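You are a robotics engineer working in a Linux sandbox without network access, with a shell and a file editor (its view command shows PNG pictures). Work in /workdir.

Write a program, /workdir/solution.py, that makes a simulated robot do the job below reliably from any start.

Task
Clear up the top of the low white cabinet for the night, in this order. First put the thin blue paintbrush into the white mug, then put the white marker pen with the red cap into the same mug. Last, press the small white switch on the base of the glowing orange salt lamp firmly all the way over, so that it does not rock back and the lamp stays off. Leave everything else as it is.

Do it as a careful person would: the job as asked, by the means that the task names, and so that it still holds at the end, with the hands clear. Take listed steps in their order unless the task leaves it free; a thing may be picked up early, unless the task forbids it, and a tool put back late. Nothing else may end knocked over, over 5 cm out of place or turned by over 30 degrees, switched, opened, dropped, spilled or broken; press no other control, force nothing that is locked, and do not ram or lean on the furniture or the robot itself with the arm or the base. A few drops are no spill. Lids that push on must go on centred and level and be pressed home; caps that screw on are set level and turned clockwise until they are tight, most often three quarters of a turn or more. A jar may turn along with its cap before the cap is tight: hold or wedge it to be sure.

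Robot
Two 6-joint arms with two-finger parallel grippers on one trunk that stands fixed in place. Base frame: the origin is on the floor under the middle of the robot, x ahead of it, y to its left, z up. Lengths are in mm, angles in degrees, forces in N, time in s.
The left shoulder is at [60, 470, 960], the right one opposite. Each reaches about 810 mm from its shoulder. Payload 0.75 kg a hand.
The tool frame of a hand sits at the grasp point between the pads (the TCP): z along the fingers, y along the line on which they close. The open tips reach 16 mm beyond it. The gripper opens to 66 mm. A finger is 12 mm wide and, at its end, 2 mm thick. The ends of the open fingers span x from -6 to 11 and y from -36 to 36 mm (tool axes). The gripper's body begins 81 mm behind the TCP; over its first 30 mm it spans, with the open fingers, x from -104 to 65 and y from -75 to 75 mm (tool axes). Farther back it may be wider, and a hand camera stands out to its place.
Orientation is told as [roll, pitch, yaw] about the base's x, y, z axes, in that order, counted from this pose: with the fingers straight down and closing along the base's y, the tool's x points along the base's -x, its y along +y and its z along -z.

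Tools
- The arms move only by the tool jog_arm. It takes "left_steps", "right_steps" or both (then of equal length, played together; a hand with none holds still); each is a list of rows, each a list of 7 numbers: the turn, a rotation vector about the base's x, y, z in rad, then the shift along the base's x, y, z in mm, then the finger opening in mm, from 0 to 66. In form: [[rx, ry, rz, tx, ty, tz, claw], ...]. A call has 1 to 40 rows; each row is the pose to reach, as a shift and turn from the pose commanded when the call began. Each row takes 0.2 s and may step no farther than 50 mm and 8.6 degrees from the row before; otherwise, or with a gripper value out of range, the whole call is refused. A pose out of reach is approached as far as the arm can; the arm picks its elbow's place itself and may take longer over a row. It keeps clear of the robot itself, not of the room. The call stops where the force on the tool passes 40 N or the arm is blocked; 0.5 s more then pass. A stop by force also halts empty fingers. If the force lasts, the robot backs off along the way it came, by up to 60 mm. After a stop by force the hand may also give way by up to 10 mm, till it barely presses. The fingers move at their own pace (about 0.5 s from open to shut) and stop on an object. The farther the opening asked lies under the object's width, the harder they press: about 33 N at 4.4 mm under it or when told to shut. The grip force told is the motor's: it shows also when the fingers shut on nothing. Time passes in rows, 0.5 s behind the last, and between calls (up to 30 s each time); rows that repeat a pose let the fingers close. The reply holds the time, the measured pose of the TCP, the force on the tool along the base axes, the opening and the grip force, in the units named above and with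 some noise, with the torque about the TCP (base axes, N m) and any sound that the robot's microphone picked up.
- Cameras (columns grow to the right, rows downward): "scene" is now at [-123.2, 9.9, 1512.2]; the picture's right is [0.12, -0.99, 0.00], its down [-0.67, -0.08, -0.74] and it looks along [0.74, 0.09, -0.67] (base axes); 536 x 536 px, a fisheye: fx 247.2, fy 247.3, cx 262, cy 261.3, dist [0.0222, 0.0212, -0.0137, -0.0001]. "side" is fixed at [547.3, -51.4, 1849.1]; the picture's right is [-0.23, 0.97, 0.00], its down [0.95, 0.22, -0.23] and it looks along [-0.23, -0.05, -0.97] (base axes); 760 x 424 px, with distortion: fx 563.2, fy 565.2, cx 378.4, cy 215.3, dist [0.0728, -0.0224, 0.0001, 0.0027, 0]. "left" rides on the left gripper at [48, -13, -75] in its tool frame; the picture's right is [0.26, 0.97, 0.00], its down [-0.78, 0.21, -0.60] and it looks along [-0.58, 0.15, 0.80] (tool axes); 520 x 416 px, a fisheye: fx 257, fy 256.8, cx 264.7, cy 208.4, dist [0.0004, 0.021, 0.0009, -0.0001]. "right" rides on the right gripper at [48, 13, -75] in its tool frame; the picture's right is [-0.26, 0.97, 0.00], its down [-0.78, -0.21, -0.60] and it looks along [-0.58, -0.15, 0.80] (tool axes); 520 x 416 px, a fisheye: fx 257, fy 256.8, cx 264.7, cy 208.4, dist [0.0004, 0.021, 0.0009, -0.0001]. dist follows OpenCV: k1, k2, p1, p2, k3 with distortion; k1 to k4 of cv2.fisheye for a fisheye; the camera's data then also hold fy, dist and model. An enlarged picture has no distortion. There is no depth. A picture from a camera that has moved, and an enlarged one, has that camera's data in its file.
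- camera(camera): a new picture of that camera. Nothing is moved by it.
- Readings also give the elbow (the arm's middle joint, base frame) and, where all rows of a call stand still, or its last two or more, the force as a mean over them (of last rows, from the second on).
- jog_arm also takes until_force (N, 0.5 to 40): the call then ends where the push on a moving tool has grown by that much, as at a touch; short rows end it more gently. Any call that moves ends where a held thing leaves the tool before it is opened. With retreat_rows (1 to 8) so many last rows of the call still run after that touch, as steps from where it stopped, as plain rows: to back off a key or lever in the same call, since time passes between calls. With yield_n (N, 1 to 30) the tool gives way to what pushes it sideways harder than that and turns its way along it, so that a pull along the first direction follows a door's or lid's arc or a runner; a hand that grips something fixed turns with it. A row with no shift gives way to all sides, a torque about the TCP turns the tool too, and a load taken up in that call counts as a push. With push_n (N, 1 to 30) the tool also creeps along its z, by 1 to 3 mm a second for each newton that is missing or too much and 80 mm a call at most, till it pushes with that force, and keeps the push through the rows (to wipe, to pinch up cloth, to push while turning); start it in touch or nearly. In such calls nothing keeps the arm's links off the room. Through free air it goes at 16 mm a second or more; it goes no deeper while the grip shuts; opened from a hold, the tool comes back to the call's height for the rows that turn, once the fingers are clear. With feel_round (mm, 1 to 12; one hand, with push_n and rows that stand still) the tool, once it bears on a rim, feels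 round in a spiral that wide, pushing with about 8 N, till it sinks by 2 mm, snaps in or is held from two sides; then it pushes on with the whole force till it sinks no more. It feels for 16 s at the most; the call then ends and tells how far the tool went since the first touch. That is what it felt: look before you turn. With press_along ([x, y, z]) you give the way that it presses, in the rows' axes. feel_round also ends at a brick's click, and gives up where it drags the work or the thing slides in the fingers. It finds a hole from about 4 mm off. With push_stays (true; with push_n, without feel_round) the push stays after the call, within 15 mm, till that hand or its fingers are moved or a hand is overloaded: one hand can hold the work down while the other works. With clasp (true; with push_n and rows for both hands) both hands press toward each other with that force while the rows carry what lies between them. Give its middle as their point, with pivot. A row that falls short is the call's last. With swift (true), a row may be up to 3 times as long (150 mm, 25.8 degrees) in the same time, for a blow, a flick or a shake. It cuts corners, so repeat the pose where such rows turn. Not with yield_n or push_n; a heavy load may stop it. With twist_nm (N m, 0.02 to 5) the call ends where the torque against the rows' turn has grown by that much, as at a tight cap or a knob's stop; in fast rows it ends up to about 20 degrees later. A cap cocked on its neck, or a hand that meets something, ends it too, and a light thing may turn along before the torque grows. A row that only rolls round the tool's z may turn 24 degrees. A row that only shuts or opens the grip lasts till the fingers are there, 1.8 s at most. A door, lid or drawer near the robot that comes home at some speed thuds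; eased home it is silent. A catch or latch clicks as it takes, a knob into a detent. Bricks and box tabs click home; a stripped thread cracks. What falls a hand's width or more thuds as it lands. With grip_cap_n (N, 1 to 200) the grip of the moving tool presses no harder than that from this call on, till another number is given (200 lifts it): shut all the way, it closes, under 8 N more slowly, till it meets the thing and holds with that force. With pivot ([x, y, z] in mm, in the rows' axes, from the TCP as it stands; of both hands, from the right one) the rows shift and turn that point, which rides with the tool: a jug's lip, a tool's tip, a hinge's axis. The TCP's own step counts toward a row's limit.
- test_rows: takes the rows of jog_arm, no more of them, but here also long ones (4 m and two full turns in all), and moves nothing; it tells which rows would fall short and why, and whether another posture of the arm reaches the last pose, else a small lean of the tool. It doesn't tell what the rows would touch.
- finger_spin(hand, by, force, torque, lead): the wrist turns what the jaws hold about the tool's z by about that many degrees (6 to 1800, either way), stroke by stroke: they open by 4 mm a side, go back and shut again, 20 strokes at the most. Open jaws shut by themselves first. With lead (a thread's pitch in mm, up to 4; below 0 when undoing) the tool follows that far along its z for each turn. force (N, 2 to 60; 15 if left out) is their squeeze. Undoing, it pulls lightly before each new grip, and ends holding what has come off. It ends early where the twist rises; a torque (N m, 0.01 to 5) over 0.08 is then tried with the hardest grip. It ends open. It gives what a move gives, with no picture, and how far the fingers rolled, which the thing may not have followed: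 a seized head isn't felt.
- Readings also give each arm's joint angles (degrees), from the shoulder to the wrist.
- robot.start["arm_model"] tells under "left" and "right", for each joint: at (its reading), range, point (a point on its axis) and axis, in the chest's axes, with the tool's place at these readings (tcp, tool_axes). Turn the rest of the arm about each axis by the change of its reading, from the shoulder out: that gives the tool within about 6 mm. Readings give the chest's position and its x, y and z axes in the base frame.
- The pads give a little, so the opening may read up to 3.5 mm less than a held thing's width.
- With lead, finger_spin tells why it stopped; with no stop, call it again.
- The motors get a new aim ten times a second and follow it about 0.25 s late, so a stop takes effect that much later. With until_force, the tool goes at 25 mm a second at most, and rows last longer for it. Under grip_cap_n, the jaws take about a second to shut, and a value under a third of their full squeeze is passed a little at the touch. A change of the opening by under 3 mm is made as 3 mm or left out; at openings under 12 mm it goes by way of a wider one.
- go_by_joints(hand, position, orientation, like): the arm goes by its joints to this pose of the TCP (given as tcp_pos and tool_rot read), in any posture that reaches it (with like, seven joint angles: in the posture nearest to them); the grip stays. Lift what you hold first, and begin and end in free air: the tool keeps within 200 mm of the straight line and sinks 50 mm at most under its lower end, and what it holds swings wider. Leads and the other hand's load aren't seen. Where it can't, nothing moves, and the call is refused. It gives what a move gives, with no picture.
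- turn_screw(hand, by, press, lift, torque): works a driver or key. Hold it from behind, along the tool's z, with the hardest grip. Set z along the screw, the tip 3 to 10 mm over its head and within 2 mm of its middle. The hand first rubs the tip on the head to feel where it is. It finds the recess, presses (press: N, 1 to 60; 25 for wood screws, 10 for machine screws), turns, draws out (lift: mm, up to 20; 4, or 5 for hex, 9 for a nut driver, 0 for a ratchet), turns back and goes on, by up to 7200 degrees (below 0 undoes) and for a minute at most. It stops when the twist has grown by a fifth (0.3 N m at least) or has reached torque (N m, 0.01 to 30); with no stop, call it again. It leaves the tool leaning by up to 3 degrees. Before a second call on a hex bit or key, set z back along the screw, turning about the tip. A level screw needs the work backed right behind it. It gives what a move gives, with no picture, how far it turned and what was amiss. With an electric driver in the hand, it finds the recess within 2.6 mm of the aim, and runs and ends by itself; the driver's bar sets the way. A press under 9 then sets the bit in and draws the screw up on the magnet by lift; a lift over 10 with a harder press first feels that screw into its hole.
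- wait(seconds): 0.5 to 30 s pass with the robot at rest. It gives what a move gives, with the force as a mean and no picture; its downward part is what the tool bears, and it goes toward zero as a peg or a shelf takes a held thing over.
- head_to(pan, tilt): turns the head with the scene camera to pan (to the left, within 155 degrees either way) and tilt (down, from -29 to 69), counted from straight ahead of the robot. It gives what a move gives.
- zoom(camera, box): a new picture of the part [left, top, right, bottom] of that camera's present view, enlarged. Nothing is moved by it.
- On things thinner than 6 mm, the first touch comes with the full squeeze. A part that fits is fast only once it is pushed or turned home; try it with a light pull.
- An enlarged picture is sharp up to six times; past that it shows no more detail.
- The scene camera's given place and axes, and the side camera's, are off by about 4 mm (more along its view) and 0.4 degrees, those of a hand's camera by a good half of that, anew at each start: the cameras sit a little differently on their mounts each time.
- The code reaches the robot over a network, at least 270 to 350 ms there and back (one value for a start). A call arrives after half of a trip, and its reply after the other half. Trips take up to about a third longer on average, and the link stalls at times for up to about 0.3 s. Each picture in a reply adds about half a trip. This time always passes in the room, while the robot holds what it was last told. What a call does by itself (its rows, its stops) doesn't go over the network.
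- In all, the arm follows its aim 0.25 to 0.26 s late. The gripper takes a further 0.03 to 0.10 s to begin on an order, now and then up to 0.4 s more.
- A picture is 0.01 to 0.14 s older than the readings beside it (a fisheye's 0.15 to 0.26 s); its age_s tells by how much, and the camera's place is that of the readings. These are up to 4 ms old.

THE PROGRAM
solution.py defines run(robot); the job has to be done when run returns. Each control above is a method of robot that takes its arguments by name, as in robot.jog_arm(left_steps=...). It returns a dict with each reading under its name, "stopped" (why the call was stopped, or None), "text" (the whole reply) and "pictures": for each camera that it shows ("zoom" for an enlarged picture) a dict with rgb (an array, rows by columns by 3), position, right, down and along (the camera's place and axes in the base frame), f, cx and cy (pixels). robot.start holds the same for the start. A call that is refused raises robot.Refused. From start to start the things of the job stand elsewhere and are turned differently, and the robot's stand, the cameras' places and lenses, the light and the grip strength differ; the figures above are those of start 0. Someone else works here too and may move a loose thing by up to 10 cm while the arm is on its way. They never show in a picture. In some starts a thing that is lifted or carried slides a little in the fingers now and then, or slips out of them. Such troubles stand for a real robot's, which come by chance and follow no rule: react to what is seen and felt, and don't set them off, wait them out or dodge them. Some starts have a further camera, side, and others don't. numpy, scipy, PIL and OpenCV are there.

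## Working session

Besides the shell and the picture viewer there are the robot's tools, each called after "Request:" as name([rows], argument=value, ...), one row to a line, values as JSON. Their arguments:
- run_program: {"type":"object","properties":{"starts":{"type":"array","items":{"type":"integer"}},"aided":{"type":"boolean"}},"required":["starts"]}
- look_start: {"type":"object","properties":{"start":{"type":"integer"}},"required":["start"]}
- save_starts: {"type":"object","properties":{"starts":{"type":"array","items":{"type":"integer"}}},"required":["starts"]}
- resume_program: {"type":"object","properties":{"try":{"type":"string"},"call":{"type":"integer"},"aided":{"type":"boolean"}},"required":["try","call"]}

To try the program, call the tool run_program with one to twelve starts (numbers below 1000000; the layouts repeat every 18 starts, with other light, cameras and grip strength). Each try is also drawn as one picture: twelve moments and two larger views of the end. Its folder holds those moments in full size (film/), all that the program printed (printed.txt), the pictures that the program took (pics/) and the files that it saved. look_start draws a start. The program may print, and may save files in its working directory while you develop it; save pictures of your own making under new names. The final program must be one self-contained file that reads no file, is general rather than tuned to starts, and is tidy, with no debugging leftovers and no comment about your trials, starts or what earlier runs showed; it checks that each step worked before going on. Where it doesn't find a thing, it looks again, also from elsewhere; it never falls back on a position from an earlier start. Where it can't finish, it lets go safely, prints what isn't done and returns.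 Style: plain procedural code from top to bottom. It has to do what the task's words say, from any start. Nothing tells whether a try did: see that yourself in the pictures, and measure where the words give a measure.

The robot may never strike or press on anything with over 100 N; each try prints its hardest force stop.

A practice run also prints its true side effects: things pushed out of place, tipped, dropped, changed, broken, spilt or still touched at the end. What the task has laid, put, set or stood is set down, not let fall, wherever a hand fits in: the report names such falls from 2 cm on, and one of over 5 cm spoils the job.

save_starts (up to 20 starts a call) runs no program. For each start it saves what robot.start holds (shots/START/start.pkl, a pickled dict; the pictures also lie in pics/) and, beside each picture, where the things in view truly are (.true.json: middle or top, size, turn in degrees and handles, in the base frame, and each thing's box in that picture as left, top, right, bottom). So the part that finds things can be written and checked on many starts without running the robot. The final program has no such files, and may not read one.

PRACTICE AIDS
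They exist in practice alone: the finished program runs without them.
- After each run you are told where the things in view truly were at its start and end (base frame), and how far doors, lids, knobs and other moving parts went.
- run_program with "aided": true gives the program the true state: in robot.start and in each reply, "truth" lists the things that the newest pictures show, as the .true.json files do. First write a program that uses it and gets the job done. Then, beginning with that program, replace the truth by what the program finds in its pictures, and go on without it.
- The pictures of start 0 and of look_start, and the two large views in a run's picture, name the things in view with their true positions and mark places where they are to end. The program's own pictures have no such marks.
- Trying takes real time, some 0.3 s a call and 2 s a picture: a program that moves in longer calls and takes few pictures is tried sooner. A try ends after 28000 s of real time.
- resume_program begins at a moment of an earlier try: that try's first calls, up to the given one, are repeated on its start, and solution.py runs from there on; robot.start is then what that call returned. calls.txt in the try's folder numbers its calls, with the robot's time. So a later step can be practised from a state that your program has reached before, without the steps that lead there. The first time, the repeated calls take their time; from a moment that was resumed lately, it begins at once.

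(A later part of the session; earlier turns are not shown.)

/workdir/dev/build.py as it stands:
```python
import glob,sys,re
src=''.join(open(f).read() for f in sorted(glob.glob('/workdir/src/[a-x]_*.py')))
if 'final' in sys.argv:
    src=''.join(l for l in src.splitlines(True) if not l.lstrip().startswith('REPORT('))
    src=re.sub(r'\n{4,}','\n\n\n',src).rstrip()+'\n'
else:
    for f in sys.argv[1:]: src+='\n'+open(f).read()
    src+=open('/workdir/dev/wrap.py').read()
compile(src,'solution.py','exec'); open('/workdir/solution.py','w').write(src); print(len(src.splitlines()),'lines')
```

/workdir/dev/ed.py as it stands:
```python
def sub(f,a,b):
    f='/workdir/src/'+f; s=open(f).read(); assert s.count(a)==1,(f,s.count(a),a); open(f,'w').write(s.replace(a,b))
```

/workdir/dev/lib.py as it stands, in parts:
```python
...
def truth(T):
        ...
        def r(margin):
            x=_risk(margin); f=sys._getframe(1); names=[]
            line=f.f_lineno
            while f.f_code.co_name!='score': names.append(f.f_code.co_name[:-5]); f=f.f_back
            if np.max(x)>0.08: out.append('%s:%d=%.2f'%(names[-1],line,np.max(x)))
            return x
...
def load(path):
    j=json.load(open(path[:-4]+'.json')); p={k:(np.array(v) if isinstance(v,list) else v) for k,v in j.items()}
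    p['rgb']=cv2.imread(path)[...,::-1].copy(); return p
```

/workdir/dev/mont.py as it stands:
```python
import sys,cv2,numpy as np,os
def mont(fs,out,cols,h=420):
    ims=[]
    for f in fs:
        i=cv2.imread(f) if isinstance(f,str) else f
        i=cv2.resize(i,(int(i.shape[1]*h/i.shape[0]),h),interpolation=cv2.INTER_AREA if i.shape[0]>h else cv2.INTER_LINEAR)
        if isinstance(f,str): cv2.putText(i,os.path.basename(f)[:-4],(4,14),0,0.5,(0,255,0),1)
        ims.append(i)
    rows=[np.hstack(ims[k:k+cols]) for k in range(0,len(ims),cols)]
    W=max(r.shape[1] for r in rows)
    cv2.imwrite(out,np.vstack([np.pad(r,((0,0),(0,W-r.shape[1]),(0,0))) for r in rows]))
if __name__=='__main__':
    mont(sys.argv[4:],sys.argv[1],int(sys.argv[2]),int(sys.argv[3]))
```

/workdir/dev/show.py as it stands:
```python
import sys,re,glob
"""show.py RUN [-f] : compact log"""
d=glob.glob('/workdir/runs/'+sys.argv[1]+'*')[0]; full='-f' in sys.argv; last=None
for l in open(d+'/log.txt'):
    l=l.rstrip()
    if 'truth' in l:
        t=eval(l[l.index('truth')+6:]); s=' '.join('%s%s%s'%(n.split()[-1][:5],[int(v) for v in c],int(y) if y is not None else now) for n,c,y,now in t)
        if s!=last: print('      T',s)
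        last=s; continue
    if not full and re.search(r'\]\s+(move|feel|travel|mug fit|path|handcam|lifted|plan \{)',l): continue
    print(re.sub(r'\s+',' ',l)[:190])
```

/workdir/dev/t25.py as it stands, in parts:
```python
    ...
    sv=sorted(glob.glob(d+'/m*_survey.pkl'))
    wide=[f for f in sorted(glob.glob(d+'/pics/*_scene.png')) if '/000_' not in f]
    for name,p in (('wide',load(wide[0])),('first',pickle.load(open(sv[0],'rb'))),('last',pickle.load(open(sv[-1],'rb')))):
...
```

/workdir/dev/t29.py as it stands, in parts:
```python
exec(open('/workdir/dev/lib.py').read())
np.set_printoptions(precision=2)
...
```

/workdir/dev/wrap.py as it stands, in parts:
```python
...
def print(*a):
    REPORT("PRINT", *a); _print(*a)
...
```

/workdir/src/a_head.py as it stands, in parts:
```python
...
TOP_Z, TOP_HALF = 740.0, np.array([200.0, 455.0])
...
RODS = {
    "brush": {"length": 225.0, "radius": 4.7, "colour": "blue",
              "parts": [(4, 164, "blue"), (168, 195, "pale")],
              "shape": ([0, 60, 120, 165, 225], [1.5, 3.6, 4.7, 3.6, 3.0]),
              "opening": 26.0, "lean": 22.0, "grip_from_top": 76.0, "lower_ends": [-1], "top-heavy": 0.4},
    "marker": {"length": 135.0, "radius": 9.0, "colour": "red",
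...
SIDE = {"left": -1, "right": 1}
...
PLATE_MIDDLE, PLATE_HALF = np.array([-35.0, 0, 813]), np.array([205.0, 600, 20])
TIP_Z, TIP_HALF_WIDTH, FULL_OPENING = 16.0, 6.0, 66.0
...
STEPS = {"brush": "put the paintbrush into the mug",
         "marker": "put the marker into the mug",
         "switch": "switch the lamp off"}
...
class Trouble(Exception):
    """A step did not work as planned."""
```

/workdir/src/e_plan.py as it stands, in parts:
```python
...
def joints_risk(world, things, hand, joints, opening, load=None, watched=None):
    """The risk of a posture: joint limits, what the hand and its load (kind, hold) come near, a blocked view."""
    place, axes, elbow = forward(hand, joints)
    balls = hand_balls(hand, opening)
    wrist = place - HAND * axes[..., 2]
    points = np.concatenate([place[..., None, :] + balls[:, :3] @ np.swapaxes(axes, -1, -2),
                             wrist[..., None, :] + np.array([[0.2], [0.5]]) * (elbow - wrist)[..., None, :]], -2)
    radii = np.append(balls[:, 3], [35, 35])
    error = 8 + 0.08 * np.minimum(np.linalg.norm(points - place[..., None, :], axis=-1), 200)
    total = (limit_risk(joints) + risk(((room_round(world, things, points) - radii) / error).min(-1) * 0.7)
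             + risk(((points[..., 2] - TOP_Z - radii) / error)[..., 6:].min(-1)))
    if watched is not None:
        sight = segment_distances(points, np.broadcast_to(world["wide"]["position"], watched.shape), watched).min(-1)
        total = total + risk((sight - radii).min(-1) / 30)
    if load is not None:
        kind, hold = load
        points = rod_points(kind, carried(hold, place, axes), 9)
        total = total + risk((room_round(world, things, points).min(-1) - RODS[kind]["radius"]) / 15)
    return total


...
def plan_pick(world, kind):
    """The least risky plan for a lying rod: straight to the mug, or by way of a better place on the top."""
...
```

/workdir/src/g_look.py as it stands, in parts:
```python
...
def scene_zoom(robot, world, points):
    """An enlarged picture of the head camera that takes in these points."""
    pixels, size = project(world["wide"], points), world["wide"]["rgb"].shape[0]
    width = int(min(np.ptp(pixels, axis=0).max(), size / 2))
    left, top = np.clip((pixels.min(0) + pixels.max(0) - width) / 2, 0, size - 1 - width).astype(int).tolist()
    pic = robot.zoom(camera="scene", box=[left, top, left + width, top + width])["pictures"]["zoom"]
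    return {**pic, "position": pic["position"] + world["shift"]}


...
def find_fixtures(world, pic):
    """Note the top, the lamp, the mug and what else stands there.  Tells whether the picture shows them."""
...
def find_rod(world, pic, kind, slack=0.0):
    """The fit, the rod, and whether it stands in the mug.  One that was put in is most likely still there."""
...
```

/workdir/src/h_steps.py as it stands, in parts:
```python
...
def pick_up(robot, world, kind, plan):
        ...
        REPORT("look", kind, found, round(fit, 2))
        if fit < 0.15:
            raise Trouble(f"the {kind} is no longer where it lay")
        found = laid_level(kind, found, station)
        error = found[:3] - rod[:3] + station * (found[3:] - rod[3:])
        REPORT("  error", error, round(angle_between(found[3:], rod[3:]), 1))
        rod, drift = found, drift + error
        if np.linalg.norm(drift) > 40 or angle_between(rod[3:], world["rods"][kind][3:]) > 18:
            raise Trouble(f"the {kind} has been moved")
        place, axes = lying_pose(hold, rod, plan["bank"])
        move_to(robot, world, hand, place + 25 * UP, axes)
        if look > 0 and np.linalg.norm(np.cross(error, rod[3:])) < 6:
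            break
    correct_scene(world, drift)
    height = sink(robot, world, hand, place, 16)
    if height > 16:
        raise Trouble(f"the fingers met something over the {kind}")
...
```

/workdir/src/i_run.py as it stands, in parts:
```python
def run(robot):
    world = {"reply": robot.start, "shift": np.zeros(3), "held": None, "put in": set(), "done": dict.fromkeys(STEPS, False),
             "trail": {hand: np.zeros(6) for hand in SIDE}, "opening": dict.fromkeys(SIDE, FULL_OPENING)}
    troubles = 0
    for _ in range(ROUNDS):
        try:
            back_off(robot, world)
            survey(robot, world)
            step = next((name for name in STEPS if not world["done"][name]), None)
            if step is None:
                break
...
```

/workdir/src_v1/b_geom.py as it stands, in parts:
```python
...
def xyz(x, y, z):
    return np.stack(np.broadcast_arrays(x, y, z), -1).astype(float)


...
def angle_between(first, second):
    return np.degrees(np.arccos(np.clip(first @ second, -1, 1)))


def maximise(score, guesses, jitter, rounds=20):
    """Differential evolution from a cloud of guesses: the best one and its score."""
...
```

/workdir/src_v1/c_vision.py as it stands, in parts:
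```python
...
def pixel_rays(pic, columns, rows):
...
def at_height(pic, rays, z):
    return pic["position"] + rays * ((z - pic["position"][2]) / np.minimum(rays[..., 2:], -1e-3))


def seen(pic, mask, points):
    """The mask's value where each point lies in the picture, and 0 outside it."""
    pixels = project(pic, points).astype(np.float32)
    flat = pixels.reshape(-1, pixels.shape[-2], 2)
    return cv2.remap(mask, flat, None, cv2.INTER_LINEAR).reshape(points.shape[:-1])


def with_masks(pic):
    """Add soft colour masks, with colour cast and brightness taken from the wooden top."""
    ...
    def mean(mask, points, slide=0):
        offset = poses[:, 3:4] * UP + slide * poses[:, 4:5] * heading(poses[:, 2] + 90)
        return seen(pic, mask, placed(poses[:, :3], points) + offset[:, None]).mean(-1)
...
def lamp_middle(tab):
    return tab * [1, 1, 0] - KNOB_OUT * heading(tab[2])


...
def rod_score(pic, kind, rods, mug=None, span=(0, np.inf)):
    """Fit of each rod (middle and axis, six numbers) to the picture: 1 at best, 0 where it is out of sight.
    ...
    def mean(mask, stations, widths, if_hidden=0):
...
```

```bash
cd /workdir && cat > dev/t30.py <<'EOF'
exec(open('/workdir/dev/lib.py').read())
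def edge(p,z,ys):
    g=p['rgb'].astype(np.float32).mean(-1); xs=np.arange(140,205,1.)
    v=np.median(np.log(seen(p,g,xyz(xs[None],np.array(ys)[:,None],z))+5),0); dv=v[4:]-v[:-4]; k=np.argmax(dv); return xs[k+2],dv[k]
A=[];B=[]
for d in sorted(glob.glob('/workdir/runs/03[12]*')+glob.glob('/workdir/runs/02[0256]*')):
    s=[f for f in sorted(glob.glob(d+'/pics/*_scene.png')) if '/000_' not in f]
    a=edge(load(s[0]),833,np.linspace(-200,200,21)); A.append(a)
    if os.path.exists(d+'/pics/000_side.png'):
        p=load(d+'/pics/000_side.png'); b=edge(p,833,np.linspace(-300,300,41)); B.append((b[0],b[1],(p['position'][0]-175)/(p['position'][2]-833)))
A=np.array(A); print(np.percentile(A[:,0],[0,10,25,50,75,90,100])); B=np.array(B); B=B[B[:,1]>0.25]; np.set_printoptions(precision=2); print(B[np.argsort(B[:,2])])
EOF
python3 dev/t30.py; grep -n PLATE src/*.py dev/*.py | head
```

```text
[169.  172.1 176.8 179.  181.2 184.  190. ]
[[180.     0.41  -0.25]
 [176.     0.41  -0.22]
 [172.     0.32  -0.17]
 [175.     0.32  -0.16]
 [192.     0.69  -0.11]
 [202.     0.25   0.01]
 [202.     0.29   0.15]
 [196.     0.33   0.34]
 [191.     0.31   0.36]
 [171.     0.34   0.4 ]
 [200.     0.5    0.42]
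 [202.     0.3    0.44]
 [199.     0.32   0.45]
 [198.     0.27   0.46]
 [202.     0.4    0.46]
 [202.     0.3    0.49]
 [202.     0.33   0.5 ]
 [200.     0.28   0.51]
 [202.     0.37   0.53]]
src/a_head.py:34:PLATE_MIDDLE, PLATE_HALF = np.array([-35.0, 0, 813]), np.array([205.0, 600, 20])
src/e_plan.py:25:                              (abs(points - PLATE_MIDDLE) - PLATE_HALF).max(-1)])
```

```bash
cd /workdir && python3 - <<'EOF'
import sys; sys.path.insert(0,'dev')
from ed import sub
sub('a_head.py','np.array([-35.0, 0, 813]), np.array([205.0, 600, 20])','np.array([-30.0, 0, 819]), np.array([205.0, 600, 26])')
EOF
grep -n "def stitched" -A 14 src/*.py | cut -d- -f3- | head -20; sed -n 92,116p src/g_look.py
```

```text
src/c_vision.py:67:def stitched(pics):
    """One picture made of enlarged ones that were taken from the same place."""
    first = pics[0]
    rays = np.vstack([pixel_rays(pic, *grid([0, pic["rgb"].shape[1]], [0, pic["rgb"].shape[0]])) for pic in pics])
    corners = project(first, first["position"] + 1000 * rays)
    low, size = corners.min(0), np.ptp(corners, axis=0).astype(int)
    rgb = np.zeros((size[1], size[0], 3), np.uint8)
    whole = {**first, "cx": first["cx"] - low[0], "cy": first["cy"] - low[1], "rgb": rgb}
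    points = whole["position"] + 1000 * pixel_rays(whole, *np.meshgrid(np.arange(size[0]), np.arange(size[1])))
    for pic in pics:
        inside = seen(pic, np.ones(pic["rgb"].shape[:2], np.float32), points) > 0.999
        rgb[inside] = cv2.remap(pic["rgb"], project(pic, points).astype(np.float32), None, cv2.INTER_LINEAR)[inside]
    return whole


            return rod if in_mug else laid_level(kind, rod, 0), in_mug
    raise Trouble(f"the {kind} is not to be seen")


def survey(robot, world):
    """Find everything on the top afresh, with the hands out of the way, and note which steps are done."""
    park(robot, world)
    world["done"] = dict.fromkeys(STEPS, False)
    if "top" not in world:
        find_cabinet(robot, world)
    thirds = [placed(world["top"], xyz(*grid([-220, 200], [y - 190, y + 190], [TOP_Z]))) for y in (-300, 0, 300)]
    for glance in (0, 15, -15):
        turn_head(robot, world, world["pan"] + glance)
        pic = with_masks(stitched([scene_zoom(robot, world, np.vstack([part, part[2:] + 130 * UP])) for part in thirds]))
        if find_fixtures(world, pic):
            break
    else:
        raise Trouble("the mug or the lamp's switch is not to be seen")
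    world["rods"] = {}
    for kind in RODS:
        fit, rod, in_mug = find_rod(world, pic, kind)
        world["rods"][kind], world["done"][kind] = (rod, in_mug) if fit > 0.3 else search_from_above(robot, world, kind)
    REPORT(MARK("survey", pic, np.vstack([world["mug"]] + [rod_points(k, r, 8) for k, r in world["rods"].items()]), world["mug"] + 37 * heading(np.arange(0, 360, 30))))
```

```bash
cd /workdir && python3 - <<'EOF'
import sys; sys.path.insert(0,'dev')
from ed import sub
sub('c_vision.py','''def stitched(pics):''','''def without_plate(pic):
    """The picture with the robot's base plate blacked out, since in bright light it passes for a pale thing."""
    rows, columns = np.indices(pic["rgb"].shape[:2])
    spots = at_height(pic, pixel_rays(pic, columns, rows), PLATE_MIDDLE[2] + PLATE_HALF[2])
    return {**pic, "rgb": pic["rgb"] * (abs(spots - PLATE_MIDDLE) > PLATE_HALF + 4)[..., :2].any(-1, keepdims=True)}


def stitched(pics):''')
sub('g_look.py','''    return {**pic, "position": pic["position"] + world["shift"]}''','''    return {**without_plate(pic), "position": pic["position"] + world["shift"]}''')
sub('g_look.py','''    """Find everything on the top afresh, with the hands out of the way, and note which steps are done."""
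''','''    """Find everything on the top afresh, with the hands out of the way, and note which steps are done.

    Where a hand camera has just sighted a rod elsewhere than expected, the better of the two views counts.
    """
''')
sub('g_look.py','''        fit, rod, in_mug = find_rod(world, pic, kind)
        world["rods"][kind], world''','''        fit, rod, in_mug = find_rod(world, pic, kind)
        sighted_fit, sighted = world["sighted"].pop(kind, (0.0, None))
        if sighted_fit > fit:
            fit, rod, in_mug = sighted_fit, sighted, False
        world["rods"][kind], world''')
sub('h_steps.py','''            raise Trouble(f"the {kind} has been moved")''','''            world["sighted"][kind] = fit, rod
            raise Trouble(f"the {kind} lies otherwise than it seemed")''')
sub('i_run.py','''    world = {"reply": robot.start, "shift": np.zeros(3), "held": None, "put in": set(), "done": dict.fromkeys(STEPS, False),
             "trail": {hand: np.zeros(6) for hand in SIDE}, "opening": dict.fromkeys(SIDE, FULL_OPENING)}''','''    world = {"reply": robot.start, "shift": np.zeros(3), "held": None, "sighted": {}, "put in": set(),
             "done": dict.fromkeys(STEPS, False), "opening": dict.fromkeys(SIDE, FULL_OPENING),
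             "trail": {hand: np.zeros(6) for hand in SIDE}}''')
EOF
cat > dev/t31.py <<'EOF'
"""first survey of every full run, offline, against the layout's truth"""
import os; os.environ['OMP_NUM_THREADS']='1'; os.environ['OPENBLAS_NUM_THREADS']='1'
exec(open('/workdir/dev/lib.py').read())
cv2.setNumThreads(1)
part=int(sys.argv[1]); dirs=sorted(sum([glob.glob('/workdir/runs/%s*'%p) for p in sys.argv[2:]],[]))
for d in dirs[part::2]:
    n=int(d.split('start')[1]); T=truth(pickle.load(open('/workdir/data/survey%d.pkl'%(n%18),'rb'))[0])
    Z=sorted(glob.glob(d+'/pics/*_zoom.png'))[:3]
    pic=with_masks(stitched([without_plate(load(f)) for f in Z]))
    w={'top':T['top'].copy(),'lamp':lamp_middle(T['tab']),'done':{},'put in':set(),'wide':pic,'rods':{}}
    if not find_fixtures(w,pic): print(n,'NO FIXTURES'); continue
    line='%3d %2d mug %4.1f tab %4.1f tall %d'%(n,n%18,np.linalg.norm(w['mug']-T['mug']),np.linalg.norm((w['tab']-T['tab'])[:2]),len(w['tall']))
    for k in RODS:
        fit,rod,inm=find_rod(w,pic,k); w['rods'][k]=rod
        rev=maximise(lambda r: rod_score(pic,k,r*[1,1,0,1,1,0]+[0,0,TOP_Z+RODS[k]['radius'],0,0,0],w['mug'])-10*(r[:,3:]@rod[3:]>0),np.hstack([rod[:3]+np.linspace(-100,100,300)[:,None]*rod[3:],np.tile(-rod[3:],(300,1))]),[2,2,0,.02,.02,0],10)[1]
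        line+=' | %s fit %.2f rev %.2f err %4.1f ang %5.1f%s'%(k,fit,rev,np.linalg.norm((rod-T[k])[:2]),angle_between(rod[3:],T[k][3:]),' INMUG' if inm else '')
    if n%18==9: line+=' risk %.2f'%plan_pick(w,'brush')['risk']
    print(line,flush=True)
EOF
(python3 dev/t31.py 0 019 020 022 024 025 026 031 032 > /tmp/a0 & python3 dev/t31.py 1 019 020 022 024 025 026 031 032 > /tmp/a1; wait); cat /tmp/a0 /tmp/a1 | sort -k2,2n -k1,1n > /tmp/a; wc -l /tmp/a; awk '$2==9' /tmp/a; python3 - <<'EOF'
import re,numpy as np
R=[[float(x) for x in re.findall(r'-?[\d.]+',l)][:13] for l in open('/tmp/a') if 'NO' not in l]
R=np.array(R); np.set_printoptions(precision=2,suppress=True,linewidth=200)
print('n lay mug tab tall bfit brev berr bang mfit mrev merr mang'); print(np.percentile(R,[0,5,50,95,100],axis=0))
print([l for l in open('/tmp/a') if 'NO' in l or 'INMUG' in l])
print('margins brush',np.sort(R[:,5]-R[:,6])[:6],'marker',np.sort(R[:,9]-R[:,10])[:6])
EOF
```

```text
88 /tmp/a
 45  9 mug  3.3 tab  3.5 tall 13 | brush fit 0.71 rev 0.44 err  4.4 ang   0.3 | marker fit 0.82 rev 0.23 err  4.6 ang   1.2 risk 1.18
 63  9 mug  5.7 tab  0.9 tall 15 | brush fit 0.69 rev 0.43 err  1.6 ang   0.6 | marker fit 0.84 rev 0.21 err  3.7 ang   0.3 risk 1.17
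 81  9 mug 10.3 tab  5.9 tall 14 | brush fit 0.68 rev 0.41 err  3.5 ang   0.7 | marker fit 0.83 rev 0.22 err  6.6 ang   1.2 risk 1.25
 99  9 mug  5.2 tab  3.7 tall 14 | brush fit 0.72 rev 0.43 err  3.7 ang   0.1 | marker fit 0.81 rev 0.22 err  4.4 ang   0.3 risk 1.21
153  9 mug 18.7 tab 13.4 tall 13 | brush fit 0.74 rev 0.47 err 12.3 ang   0.0 | marker fit 0.75 rev 0.23 err 14.3 ang   0.4 risk 1.26
n lay mug tab tall bfit brev berr bang mfit mrev merr mang
[[ 40.     0.     1.5    0.8   12.     0.68   0.22   0.8    0.     0.65   0.05   0.4    0.  ]
 [ 45.35   0.     2.     1.3   12.     0.77   0.25   2.01   0.14   0.67   0.06   1.5    0.  ]
 [ 85.5    9.     6.4    5.85  14.     0.91   0.34   6.2    1.1    0.81   0.13   6.9    0.5 ]
 [151.65  17.    15.03  14.23  16.     0.97   0.65  14.63   2.16   0.87   0.33  13.95   1.7 ]
 [156.    17.    20.    17.2   18.     0.98   0.68  17.2    2.3    0.9    0.35  18.5    2.2 ]]
[]
margins brush [0.24 0.25 0.26 0.26 0.26 0.26] marker [0.32 0.32 0.32 0.34 0.43 0.45]
```

```bash
cd /workdir; printf 'def without_plate(pic):\n    return pic\n' > dev/x_noplate.py && python3 dev/build.py dev/x_noplate.py
```

```text
1359 lines
```

Request:
run_program(starts=[153], aided=true)

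```text
start 153: the program ran to its end; ended at 220 s after 116 calls; force stops 0; side effects: none; picture: runs/033_start153/film.png
truly, at the start (base frame, mm): art brush middle [272.0, 185.0, 745.0], turned -28.0 degrees; mug middle [732.0, -167.0, 787.0], turned 106.0 degrees; marker pen middle [561.0, -1.0, 749.0], turned 39.0 degrees; lamp switch middle [456.0, 138.0, 764.0], slid to 5.0 (shut -5.0, open 5.0); salt lamp middle [508.0, 183.0, 840.0], turned 135.0 degrees; salt lamp plug middle [479.0, 494.0, 860.0], turned -45.0 degrees; salt lamp cord middle [449.0, 390.0, 755.0]
truly, at the end (base frame, mm): art brush middle [740.0, -18.0, 744.0], turned 16.0 degrees; mug middle [732.0, -167.0, 787.0], turned 106.0 degrees; marker pen middle [561.0, -1.0, 749.0], turned 39.0 degrees; lamp switch middle [456.0, 138.0, 764.0], slid to 5.0 (shut -5.0, open 5.0); salt lamp plug middle [479.0, 494.0, 860.0], turned -45.0 degrees; salt lamp cord middle [449.0, 390.0, 755.0]
truly, parts that move: lamp switch slides from -5 (shut) to 5 (open) mm: 5 at the start, 5 to 5 on the way, 5 at the end; left cabinet door turns from 0 (shut) to 105 (open) degrees: 0 at the start, 0 to 0 on the way, 0 at the end; right cabinet door turns from 0 (shut) to 105 (open) degrees: 0 at the start, 0 to 0 on the way, 0 at the end
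Trying again: the brush lies otherwise than it seemed.
Trying again: the right arm's move ended early (stopped in row 29 (right hand): the held thing left the tool; the commanded pose is now the measured one).
Trying again: the brush lies where no hand can take it safely.
Trying again: the brush lies where no hand can take it safely.
Trying again: the brush lies where no hand can take it safely.
Trying again: the brush lies where no hand can take it safely.
Trying again: the brush lies where no hand can take it safely.
Trying again: the brush lies where no hand can take it safely.
Giving up: the brush lies where no hand can take it safely.
Not done: put the paintbrush into the mug.
Not done: put the marker into the mug.
Not done: switch the lamp off.
calls 116 pics 46 sim 217 s real 298 s
```

```bash
cd /workdir && python3 dev/show.py 033_start153 -f | cut -c1-230 | grep -v feel | sed -n 1,70p; ls runs/033_start153/m*survey.png; python3 dev/mont.py /tmp/m.png 1 700 $(ls runs/033_start153/m*survey.png | tail -1)
```

```text
      T brush[272, 185, 745]-28 mug[732, -167, 787]106 pen[561, -1, 749]39 switc[456, 138, 764]5.0
[9 p5 12s] switch [470.94 127.08 225.65 0. -4.99] 0.85
[9 p5 12s] mug fit 1.0
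[9 p5 12s] survey brush lying [272.88 182.43 744.7 -0.88 0.47 0. ] 0.52 standing [ 777.75 -205.01 840.72 0.54 -0.14 0.83] 0.11
[9 p5 12s] survey marker lying [572.48 -9.71 749. 0.78 0.63 0. ] 0.77 standing [ 770.81 -199.41 812.63 0.08 -0.22 -0.97] 0.29
[9 p5 12s]
[9 p5 12s] plans brush [5.02 4.99 1.34 1.3 1.53 1.33 5.86 3.64 3.84 6.08]
[9 p5 12s] plan {'hand': 'left', 'hold': array([-29.8 , 0. , 17.79, -0.98, 0. , 0.18]), 'bank': np.float64(-1.2021496385691985), 'laid': array([380.7 , 68.48, 744.7 , 0.7 , -0.71, 0. ]), 'la
[10 p5 27s] path left 0.01 worst 0.04 [ 0.91 -0.13 -0.11 0.97 -2.97 -0.17 -1.16 -0.63 0.01 -0.19 -3.49 -0.54]
[12 p5 39s] travel [-1.14 3.44 -5.52]
[13 p6 39s] look brush [272.54 182.72 743.01 0.86 -0.5 0.04] 0.96
[13 p6 39s] error [-57.11 31.97 0. ] 178.0
[13 p6 39s] PRINT Trying again: the brush lies otherwise than it seemed.
[13 p6 39s] path left 0.0 worst 0.04 [ 1.09 -0.3 0.12 0.6 -1.58 0.4 1.25 -0.77 0.31 0.37 2.88 -0.94]
[15 p6 52s] travel [ 3.4 -2.7 6.2]
[20 p10 54s] switch [471.03 127.15 225.69 0. -4.85] 0.86
[20 p10 54s] mug fit 1.0
[20 p10 54s] survey brush lying [272.59 182.7 744.7 -0.88 0.47 0. ] 0.53 standing [ 778.36 -203.26 840.75 0.54 -0.11 0.83] 0.11
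[20 p10 54s] survey marker lying [572.6 -9.47 749. 0.78 0.63 -0. ] 0.76 standing [ 774.36 -209.78 813.42 -0.18 0.02 -0.98] 0.29
[20 p10 54s]
[20 p10 54s] plans brush [1.92 2.05 1.38 1.55 1.64 1.69 3.24 3.59 3.55 3.71]
[20 p10 54s] plan {'hand': 'left', 'hold': array([-5.3 , 0. , 11.35, -0.99, 0. , -0.13]), 'bank': np.float64(0.3875560919612447), 'laid': array([385.39, 71.35, 744.7 , 0.68, -0.74, 0. ]), 'l
[21 p10 66s] path left 0.0 worst 0.04 [ 0.76 -2.02 0.62 0.19 -2.81 -0.46 -1.56 0.74 -0.02 -0.31 -3.9 -0.77]
[22 p10 72s] travel [-0.8 1.64 -3.92]
[23 p11 72s] look brush [273.69 180.53 744.52 0.87 -0.5 0. ] 0.92
[23 p11 72s] error [ 1.11 -2.19 0. ] 0.4
[24 p11 75s] move [-0.02 -0.57 0.08]
[25 p12 75s] look brush [276.98 179.31 741.66 0.87 -0.49 -0.01] 0.87
[25 p12 75s] error [ 3.28 -1.24 0. ] 0.2
[26 p12 77s] move [-0.5 0.77 -1.62]
[37 p12 89s] grip brush height -1.9 width 6.9
[38 p12 91s] lifted 6.9
[38 p12 91s] path left 0.18 worst 0.02 [ 3.76 -10.35 11.14 -18.84 18.35 6.55 -1.43 -0.45 1.02 -2.34 3.41 1.25]
[39 p12 96s] travel [-1.48 1.59 -3.5 ]
[40 p12 97s] move [ 0.72 -1.21 0.1 ]
[51 p12 111s] path left 0.01 worst 0.02 [ 6.58 -3.07 -1.52 -0.79 -4.47 0.76 5.31 -3.13 -3.71 1.25 3.86 -1.47]
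[52 p12 119s] travel [ 3.5 -7.5 16.2]
      T brush[380, 82, 745]-46 mug[732, -167, 787]106 pen[561, -1, 749]39 switc[456, 138, 764]5.0
[57 p16 120s] switch [475.32 123.43 226.12 0. -4.8 ] 0.86
[57 p16 120s] mug fit 1.0
[57 p16 120s] survey brush lying [395.49 69.09 744.7 0.7 -0.71 0. ] 0.92 standing [ 782.33 -207.91 840.73 0.54 -0.12 0.83] 0.11
[57 p16 120s] survey marker lying [576.99 -12.94 749. 0.78 0.62 0. ] 0.76 standing [ 784.05 -203.61 814.38 -0.05 -0.03 -1. ] 0.29
[57 p16 120s]
[57 p16 120s] plans brush [0.77 0.79 1.26 1.3 1.78 1.78 2.36 2.14 2.47 2.03]
[57 p16 120s] plan {'hand': 'right', 'hold': array([35.55, 0. , 20.82, -0.97, 0. , -0.23]), 'bank': np.float64(13.02142541937092), 'end': -1, 'risk': np.float64(0.7745450714561719)}
[58 p16 134s] path right 0.01 worst 0.07 [ 0.83 -1.83 0.19 0.95 -3.78 -1.18 0.41 2.65 -1.99 -0.64 -3.18 -0.78]
[59 p16 143s] travel [ 1.55 -2.86 -17.53]
[60 p17 143s] look brush [383.09 75.72 741.15 0.65 -0.76 0.01] 0.65
[60 p17 143s] error [-14.42 4.79 0. ] 4.0
[61 p17 145s] move [ 0.59 -2.48 -7.33]
[62 p17 146s] move [-2.71 -0.78 -2.53]
[63 p17 148s] move [0.19 3.82 2.47]
[64 p17 149s] move [ 1.39 -0.58 1.37]
[65 p18 149s] look brush [383.95 74.67 743.43 0.64 -0.76 -0.01] 0.7
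[65 p18 149s] error [ 0.71 -1.17 0. ] 0.3
[76 p18 162s] grip brush height 2.8 width 7.3
[77 p18 164s] lifted 7.3
[77 p18 164s] way [47.38 10.29 7.06 -7.1 1.12] 0.32
[77 p18 164s] path right 0.18 worst 0.07 [ 4.77 -3.62 13.45 -1.06 -15.99 6.9 -7.18 -1.07 -3.79 -4.5 -0.46 -3.82]
[78 p18 172s] TEXT jog_arm ['stopped in row 29 (right hand): the held thing left the tool; the commanded pose is now the measured one', [([22.2, 60.4, 0.0, 16.2, 36.2, 50.7, -33.1], [704.9, 
[78 p18 172s] PRINT Trying again: the right arm's move ended early (stopped in row 29 (right hand): the held thing left the tool; the commanded pose is now the measured one).
[80 p18 176s] path right 0.01 worst 0.05 [ 0.13 -0.65 1.7 1.72 -1.63 -0.35 0.14 0.29 3.75 0.1 2.4 -0.73]
[81 p18 183s] travel [-5.5 -0.8 26.7]
      T brush[740, -18, 744]16 mug[732, -167, 787]106 pen[561, -1, 749]39 switc[456, 138, 764]5.0
[86 p22 184s] switch [470.6 127.11 225.66 0. -4.7 ] 0.86
[86 p22 184s] mug fit 1.0
[86 p22 184s] survey brush lying [760. -28.82 744.7 0.97 0.23 -0. ] 0.91 standing [ 777.8 -205.15 840.73 0.53 -0.16 0.83] 0.11
[86 p22 184s] survey marker lying [573.37 -9.7 749. 0.77 0.63 -0. ] 0.75 standing [ 775.96 -211.29 812.55 -0.15 -0.19 -0.97] 0.29
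[86 p22 184s]
[86 p22 184s] plans brush [20.58 21.09]
runs/033_start153/m009_survey.png
runs/033_start153/m020_survey.png
runs/033_start153/m057_survey.png
runs/033_start153/m086_survey.png
runs/033_start153/m091_survey.png
runs/033_start153/m096_survey.png
runs/033_start153/m101_survey.png
runs/033_start153/m106_survey.png
runs/033_start153/m111_survey.png
runs/033_start153/m116_survey.png
```

View /tmp/m.png

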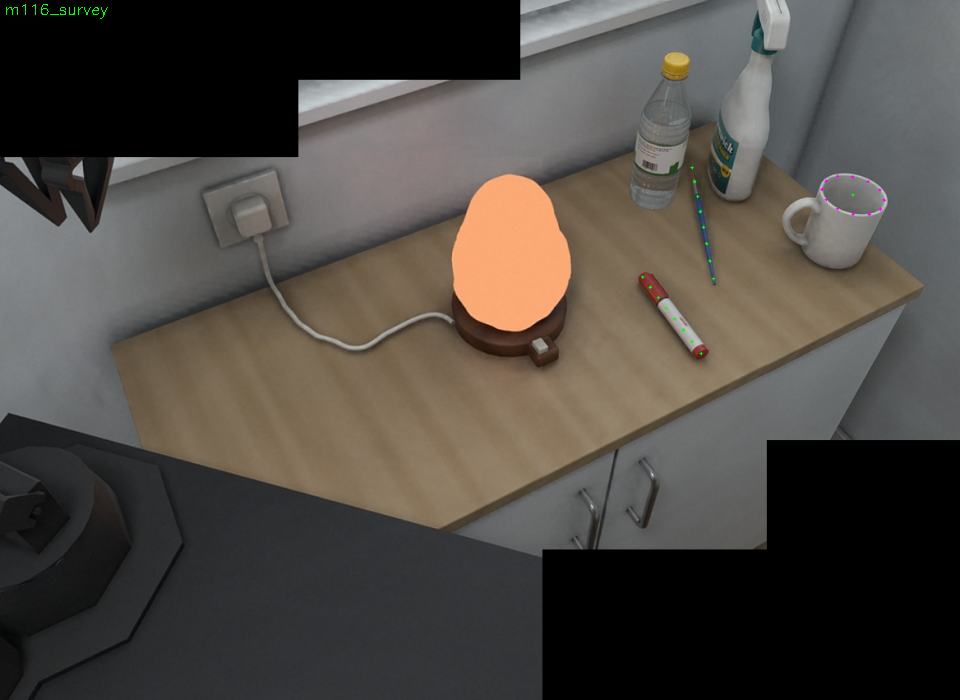

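```bash
cd /workdir && cat > solution.py <<'EOF'
import numpy as np, json
def run(robot):
    r = robot.start
    print(r.get("clock"), r.get("right_tcp_pos"), r.get("right_tool_rot"), r.get("right_gripper_width"), r.get("stopped"))
    r = robot.camera(camera="scene")
    for it in r.get("truth") or []:
        if "brush" in it["name"]:
            print("    ", json.dumps(it, default=str)[:420])
EOF
grep -h "left the tool" runs/0{19,20,22,24,25,31,33}*/log.txt | grep TEXT | sed 's/the held thing left the tool; the commanded pose is now the measured one//' | cut -c1-200; for d in $(grep -l "left the tool" runs/0{19,20,22,24,25,31,33}*/log.txt); do echo $d; grep -B4 "TEXT.*left the tool" $d | cut -c1-110; done
```

```text
[68 p13 124s] TEXT jog_arm ['stopped in row 5 (right hand): ', [([57.1, 35.1, 0.0, 78.4, -0.2, 46.1, -49.4], [367.7, 5.1, 863.9])]]
[135 p22 237s] TEXT jog_arm ['stopped in row 12 (right hand): ', [([31.1, 41.0, 0.0, 61.9, 34.1, 41.7, 129.5], [582.3, -68.2, 939.6])]]
[178 p33 312s] TEXT jog_arm ['stopped in row 8 (right hand): ', [([42.9, 25.6, 0.0, 93.9, 13.5, 58.1, 129.3], [366.4, -131.4, 861.2])]]
[121 p22 196s] TEXT jog_arm ['stopped in row 4 (right hand): ', [([50.4, 38.0, 0.0, 88.1, -20.4, 48.7, 78.6], [417.2, -119.5, 792.0])]]
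[125 p21 230s] TEXT jog_arm ['stopped in row 1 (right hand): ', [([53.9, 60.6, 0.0, 48.7, 9.5, 58.3, 93.7], [401.3, 45.1, 763.4])]]
[133 p26 250s] TEXT jog_arm ['stopped in row 10 (right hand): ', [([39.4, 52.2, 0.0, 56.6, 6.8, 37.0, 38.4], [568.7, -33.3, 836.0])]]
[124 p23 202s] TEXT jog_arm ['stopped in row 4 (right hand): ', [([50.4, 33.1, 0.0, 99.2, -31.4, 33.6, 66.5], [420.5, -125.3, 795.5])]]
[78 p18 172s] TEXT jog_arm ['stopped in row 29 (right hand): ', [([22.2, 60.4, 0.0, 16.2, 36.2, 50.7, -33.1], [704.9, -108.1, 1034.1])]]
runs/019_start42/log.txt
[66 p13 118s] grip brush height 2.0 width 7.6
[67 p13 120s] lifted 7.6 [-12.99  -7.5   40.  ]
[67 p13 120s] way [-81.11  18.32   1.75   0.48  -1.3 ] 0.12
[67 p13 120s] path right 0.16 worst 0.07 [ -0.81  -2.85   6.6   -0.61 -14.02  -4.78   3.77  -4.83   1.65  -3.4
[68 p13 124s] TEXT jog_arm ['stopped in row 5 (right hand): the held thing left the tool; the commanded pose i
runs/019_start45/log.txt
[134 p22 230s]     held errors [29.77  0.77  3.83 -3.91 -1.75 -2.22 -1.22] 
[134 p22 230s] held expected [ 733.5  -194.74  931.04   -0.04   -0.     -1.  ] fit 0.88 tip error [-38.32 -36.
[134 p22 230s] way [ 35.88 -10.26   1.28  -6.56  -0.06] 0.53
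[134 p22 230s] path right 0.22 worst 0.11 [ 17.17  -4.84  17.38   5.7   -1.06 -14.7  -11.86  -6.22   2.57  -2.
[135 p22 237s] TEXT jog_arm ['stopped in row 12 (right hand): the held thing left the tool; the commanded pose
runs/019_start46/log.txt
[176 p33 306s] grip marker height 3.4 width 19.1
[177 p33 307s] lifted 19.1 [-12.99  -7.5   40.  ]
[177 p33 307s] way [55.04  1.62  3.49  7.13 16.89] 0.72
[177 p33 307s] path right 0.14 worst 0.03 [-4.69  1.62 -5.06  0.27 -8.44 -1.78 -5.02 -7.14  3.85  0.48 -0.25  
[178 p33 312s] TEXT jog_arm ['stopped in row 8 (right hand): the held thing left the tool; the commanded pose 
runs/022_start72/log.txt
[116 p22 188s]   feel 2.2 4.3 [ 0.04  0.11 -0.01] [1.9, 4.6, 6.0]
[117 p22 190s]   feel 1.9 0.3 [ 0.14  0.03 -0.  ] [-5.3, -5.4, 9.5]
[118 p22 191s]   feel 2.0 -0.0 [ 0.04  0.13 -0.01] [-9.1, -9.1, 12.8]
[120 p22 193s] grip marker height 2.0 width 19.2
[121 p22 196s] TEXT jog_arm ['stopped in row 4 (right hand): the held thing left the tool; the commanded pose 
runs/024_start81/log.txt
[121 p21 226s]   feel 5.0 5.7 [ 0.44 -0.98  0.06] [0.0, 1.1, 3.9]
[122 p21 227s]   feel 3.7 1.3 [ 0.65 -1.    0.06] [-0.5, 0.5, 5.2]
[123 p21 228s]   feel 3.4 0.3 [ 0.95 -0.78  0.04] [-6.1, -7.0, 6.7]
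[124 p21 229s]   feel 4.5 -1.1 [ 1.84  0.25 -0.03] [-1.7, -2.4, 11.2]
[125 p21 230s] TEXT jog_arm ['stopped in row 1 (right hand): the held thing left the tool; the commanded pose 
runs/025_start99/log.txt
[131 p26 243s] grip marker height -0.0 width 15.4
[132 p26 245s] lifted 15.4
[132 p26 245s] way [39.07  2.37 -0.51 -7.16 -8.23] 0.29
[132 p26 245s] path right 0.14 worst 0.04 [12.59 -0.86  5.74  0.43 -3.01 -1.19 -7.06 -0.3  -1.91  5.25 -2.65 -
[133 p26 250s] TEXT jog_arm ['stopped in row 10 (right hand): the held thing left the tool; the commanded pose
runs/031_start122/log.txt
[119 p23 194s]   feel 5.4 3.7 [ 1.31  2.9  -0.15] [2.1, 4.0, 5.1]
[120 p23 196s]   feel 4.0 1.4 [ 1.2   2.87 -0.15] [-1.2, -0.3, 9.1]
[121 p23 197s]   feel 4.0 -0.0 [ 1.5   3.17 -0.16] [-6.8, -3.0, 14.8]
[123 p23 199s] grip marker height 4.0 width 18.9
[124 p23 202s] TEXT jog_arm ['stopped in row 4 (right hand): the held thing left the tool; the commanded pose 
runs/033_start153/log.txt
[76 p18 162s] grip brush height 2.8 width 7.3
[77 p18 164s] lifted 7.3
[77 p18 164s] way [47.38 10.29  7.06 -7.1   1.12] 0.32
[77 p18 164s] path right 0.18 worst 0.07 [  4.77  -3.62  13.45  -1.06 -15.99   6.9   -7.18  -1.07  -3.79  -4.5
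[78 p18 172s] TEXT jog_arm ['stopped in row 29 (right hand): the held thing left the tool; the commanded pose 
```

Request:
resume_program(try="033_start153", call=78, aided=true)

```text
start 153: the program ran to its end; ended at 173 s after 1 calls; force stops 0; side effects: none; picture: runs/034_start153/film.png
truly, at the start (base frame, mm): art brush middle [272.0, 185.0, 745.0], turned -28.0 degrees; mug middle [732.0, -167.0, 787.0], turned 106.0 degrees; marker pen middle [561.0, -1.0, 749.0], turned 39.0 degrees; lamp switch middle [456.0, 138.0, 764.0], slid to 5.0 (shut -5.0, open 5.0); salt lamp middle [508.0, 183.0, 840.0], turned 135.0 degrees; salt lamp plug middle [479.0, 494.0, 860.0], turned -45.0 degrees; salt lamp cord middle [449.0, 390.0, 755.0]
truly, at the end (base frame, mm): art brush middle [740.0, -18.0, 744.0], turned 16.0 degrees; mug middle [732.0, -167.0, 787.0], turned 106.0 degrees; marker pen middle [561.0, -1.0, 749.0], turned 39.0 degrees; lamp switch middle [456.0, 138.0, 764.0], slid to 5.0 (shut -5.0, open 5.0); lid middle [778.0, 57.0, 950.0], turned 135.0 degrees; spray bottle trigger middle [884.0, -33.0, 965.0], turned to -0.0 degrees (shut 0.0, open 20.0); spray bottle middle [849.0, -42.0, 875.0], turned -165.0 degrees; water bottle middle [778.0, 57.0, 846.0], turned 135.0 degrees; salt lamp plug middle [479.0, 494.0, 860.0], turned -45.0 degrees; salt lamp middle [508.0, 183.0, 840.0], turned 135.0 degrees; salt lamp cord middle [449.0, 390.0, 755.0]
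truly, parts that move: lamp switch slides from -5 (shut) to 5 (open) mm: 5 at the start, 5 to 5 on the way, 5 at the end; left cabinet door turns from 0 (shut) to 105 (open) degrees: 0 at the start, 0 to 0 on the way, 0 at the end; right cabinet door turns from 0 (shut) to 105 (open) degrees: 0 at the start, 0 to 0 on the way, 0 at the end; spray bottle trigger turns from 0 (shut) to 20 (open) degrees: -0 at the start, -0 to -0 on the way, -0 at the end
172.2 [704.9, -107.9, 1033.9] [13.7, -61.7, 37.8] 0.0 stopped in row 29 (right hand): the held thing left the tool; the commanded pose is now the measured one
     {"name": "art brush", "centre": [740.0, -18.0, 744.0], "size": [225.0, 9.0, 10.0], "yaw": 16.0, "tilt": 54, "foot_top_z": [737.0, 752.0]}
```

```bash
cd /workdir && cat > dev/t32.py <<'EOF'
import glob,re,numpy as np
rows=[]
for d in sorted(sum([glob.glob('/workdir/runs/%s*'%p) for p in ('018','019','020','022','024','025','031','033','035','036','037','038')],[])):
    try: L=open(d+'/log.txt').read().splitlines()
    except: continue
    cur=None
    for l in L:
        if 'plan {' in l:
            h=[float(x) for x in re.search(r"'hold': array\(\[([^\]]*)\]",l)[1].split(',')]; bank=float(re.search(r"'bank': (?:np.float64\()?(-?[\d.e-]+)",l)[1])
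            plan=(np.degrees(np.arcsin(h[5])),np.sign(h[3]),-np.dot(h[:3],h[3:]),bank,'laid' in l); cur=None
        m=re.search(r'\] grip (\w+) height (\S+) width (\S+)',l)
        if m: cur=dict(run=d[14:],kind=m[1],h=float(m[2]),w=float(m[3]),tilt=plan[0],flip=plan[1],st=plan[2],bank=plan[3],relay=plan[4],slip=0,piv=0); rows.append(cur)
        if cur and 'TEXT' in l and 'left the tool' in l: cur['slip']=1
        if cur and 'held errors' in l: cur['piv']=max(cur['piv'],abs(float(l.split('[')[2].split()[0])))
for kind in ('brush','marker'):
    R=[r for r in rows if r['kind']==kind]; print(kind,len(R),'slips',sum(r['slip'] for r in R))
    for key in ('h','w','tilt','bank','st','piv'): print('  ',key,np.percentile([r[key] for r in R],[0,10,50,90,100]).round(1))
    for r in R:
        if r['slip'] or r['piv']>13: print('     ',{k:(round(float(v),1) if not isinstance(v,(str,bool)) else v) for k,v in r.items()})
M=[r for r in rows if r['kind']=='marker']
for name,f in (('cap',lambda r:r['w']>17.8),('barrel',lambda r:r['w']<=17.8)): print(name,sum(map(f,M)),sum(r['slip'] for r in M if f(r)),np.round(sorted(r['w'] for r in M if f(r)),1))
EOF
python3 dev/t32.py
```

```text
brush 161 slips 3
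   h [-4.8 -2.6  0.3  4.2  7.9]
   w [4.9 6.4 7.3 8.  8.2]
   tilt [-35.5 -25.5  -9.2  16.9  22.3]
   bank [-11.   -0.6   0.8   6.   15.2]
   st [-48.  -25.8  37.8  42.6  77.8]
   piv [ 0.   0.   0.   3.8 13.1]
      {'run': '019_start42', 'kind': 'brush', 'h': 2.0, 'w': 7.6, 'tilt': -20.5, 'flip': 1.0, 'st': 41.2, 'bank': 3.1, 'relay': False, 'slip': 1.0, 'piv': 0.0}
      {'run': '020_start59', 'kind': 'brush', 'h': -4.6, 'w': 8.1, 'tilt': -24.2, 'flip': -1.0, 'st': 42.0, 'bank': 3.3, 'relay': False, 'slip': 0.0, 'piv': 13.1}
      {'run': '024_start81', 'kind': 'brush', 'h': 2.2, 'w': 7.5, 'tilt': -9.2, 'flip': -1.0, 'st': 38.6, 'bank': 14.1, 'relay': False, 'slip': 1.0, 'piv': 3.6}
      {'run': '033_start153', 'kind': 'brush', 'h': 2.8, 'w': 7.3, 'tilt': -13.3, 'flip': -1.0, 'st': 39.3, 'bank': 13.0, 'relay': False, 'slip': 1.0, 'piv': 0.0}
marker 88 slips 5
   h [-4.7 -2.   1.   3.3  7.1]
   w [15.2 15.5 18.7 19.2 19.4]
   tilt [-35.5 -25.  -12.4  25.2  37.6]
   bank [-13.4  -4.2  -0.2   1.5  12.3]
   st [-51.1 -49.3  47.3  49.3  51. ]
   piv [ 0.   0.5  3.6 10.  29.8]
      {'run': '019_start45', 'kind': 'marker', 'h': 0.0, 'w': 15.6, 'tilt': 26.7, 'flip': -1.0, 'st': -49.4, 'bank': 0.2, 'relay': False, 'slip': 1.0, 'piv': 29.8}
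      {'run': '019_start45', 'kind': 'marker', 'h': 7.1, 'w': 18.7, 'tilt': -35.5, 'flip': 1.0, 'st': 51.0, 'bank': 12.3, 'relay': False, 'slip': 0.0, 'piv': 20.7}
      {'run': '019_start46', 'kind': 'marker', 'h': 3.4, 'w': 19.1, 'tilt': -19.3, 'flip': 1.0, 'st': 48.2, 'bank': -2.9, 'relay': False, 'slip': 1.0, 'piv': 0.0}
      {'run': '022_start66', 'kind': 'marker', 'h': -4.3, 'w': 15.6, 'tilt': 26.7, 'flip': 1.0, 'st': -49.4, 'bank': -0.4, 'relay': False, 'slip': 0.0, 'piv': 18.0}
      {'run': '022_start72', 'kind': 'marker', 'h': 2.0, 'w': 19.2, 'tilt': -16.9, 'flip': 1.0, 'st': 48.1, 'bank': -0.6, 'relay': False, 'slip': 1.0, 'piv': 0.0}
      {'run': '025_start99', 'kind': 'marker', 'h': -0.0, 'w': 15.4, 'tilt': 24.8, 'flip': -1.0, 'st': -49.3, 'bank': 0.3, 'relay': False, 'slip': 1.0, 'piv': 0.0}
      {'run': '031_start122', 'kind': 'marker', 'h': 4.0, 'w': 18.9, 'tilt': -24.8, 'flip': 1.0, 'st': 49.3, 'bank': 0.9, 'relay': False, 'slip': 1.0, 'piv': 0.0}
      {'run': '031_start133', 'kind': 'marker', 'h': -1.6, 'w': 19.1, 'tilt': -12.7, 'flip': 1.0, 'st': 47.5, 'bank': 0.3, 'relay': False, 'slip': 0.0, 'piv': 14.2}
cap 49 3 [18.5 18.6 18.6 18.6 18.7 18.7 18.7 18.7 18.8 18.8 18.9 18.9 18.9 18.9
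 18.9 18.9 19.  19.  19.  19.  19.  19.  19.  19.  19.1 19.1 19.1 19.1
 19.1 19.1 19.1 19.1 19.1 19.1 19.1 19.1 19.1 19.1 19.2 19.2 19.2 19.2
 19.2 19.2 19.2 19.2 19.2 19.2 19.4]
barrel 39 2 [15.2 15.3 15.3 15.4 15.4 15.4 15.4 15.5 15.5 15.5 15.5 15.5 15.5 15.5
 15.5 15.6 15.6 15.6 15.6 15.6 15.6 15.6 15.6 15.6 15.6 15.6 15.6 15.6
 15.6 15.6 15.7 15.7 15.7 15.8 15.8 15.9 16.6 16.7 16.9]
```

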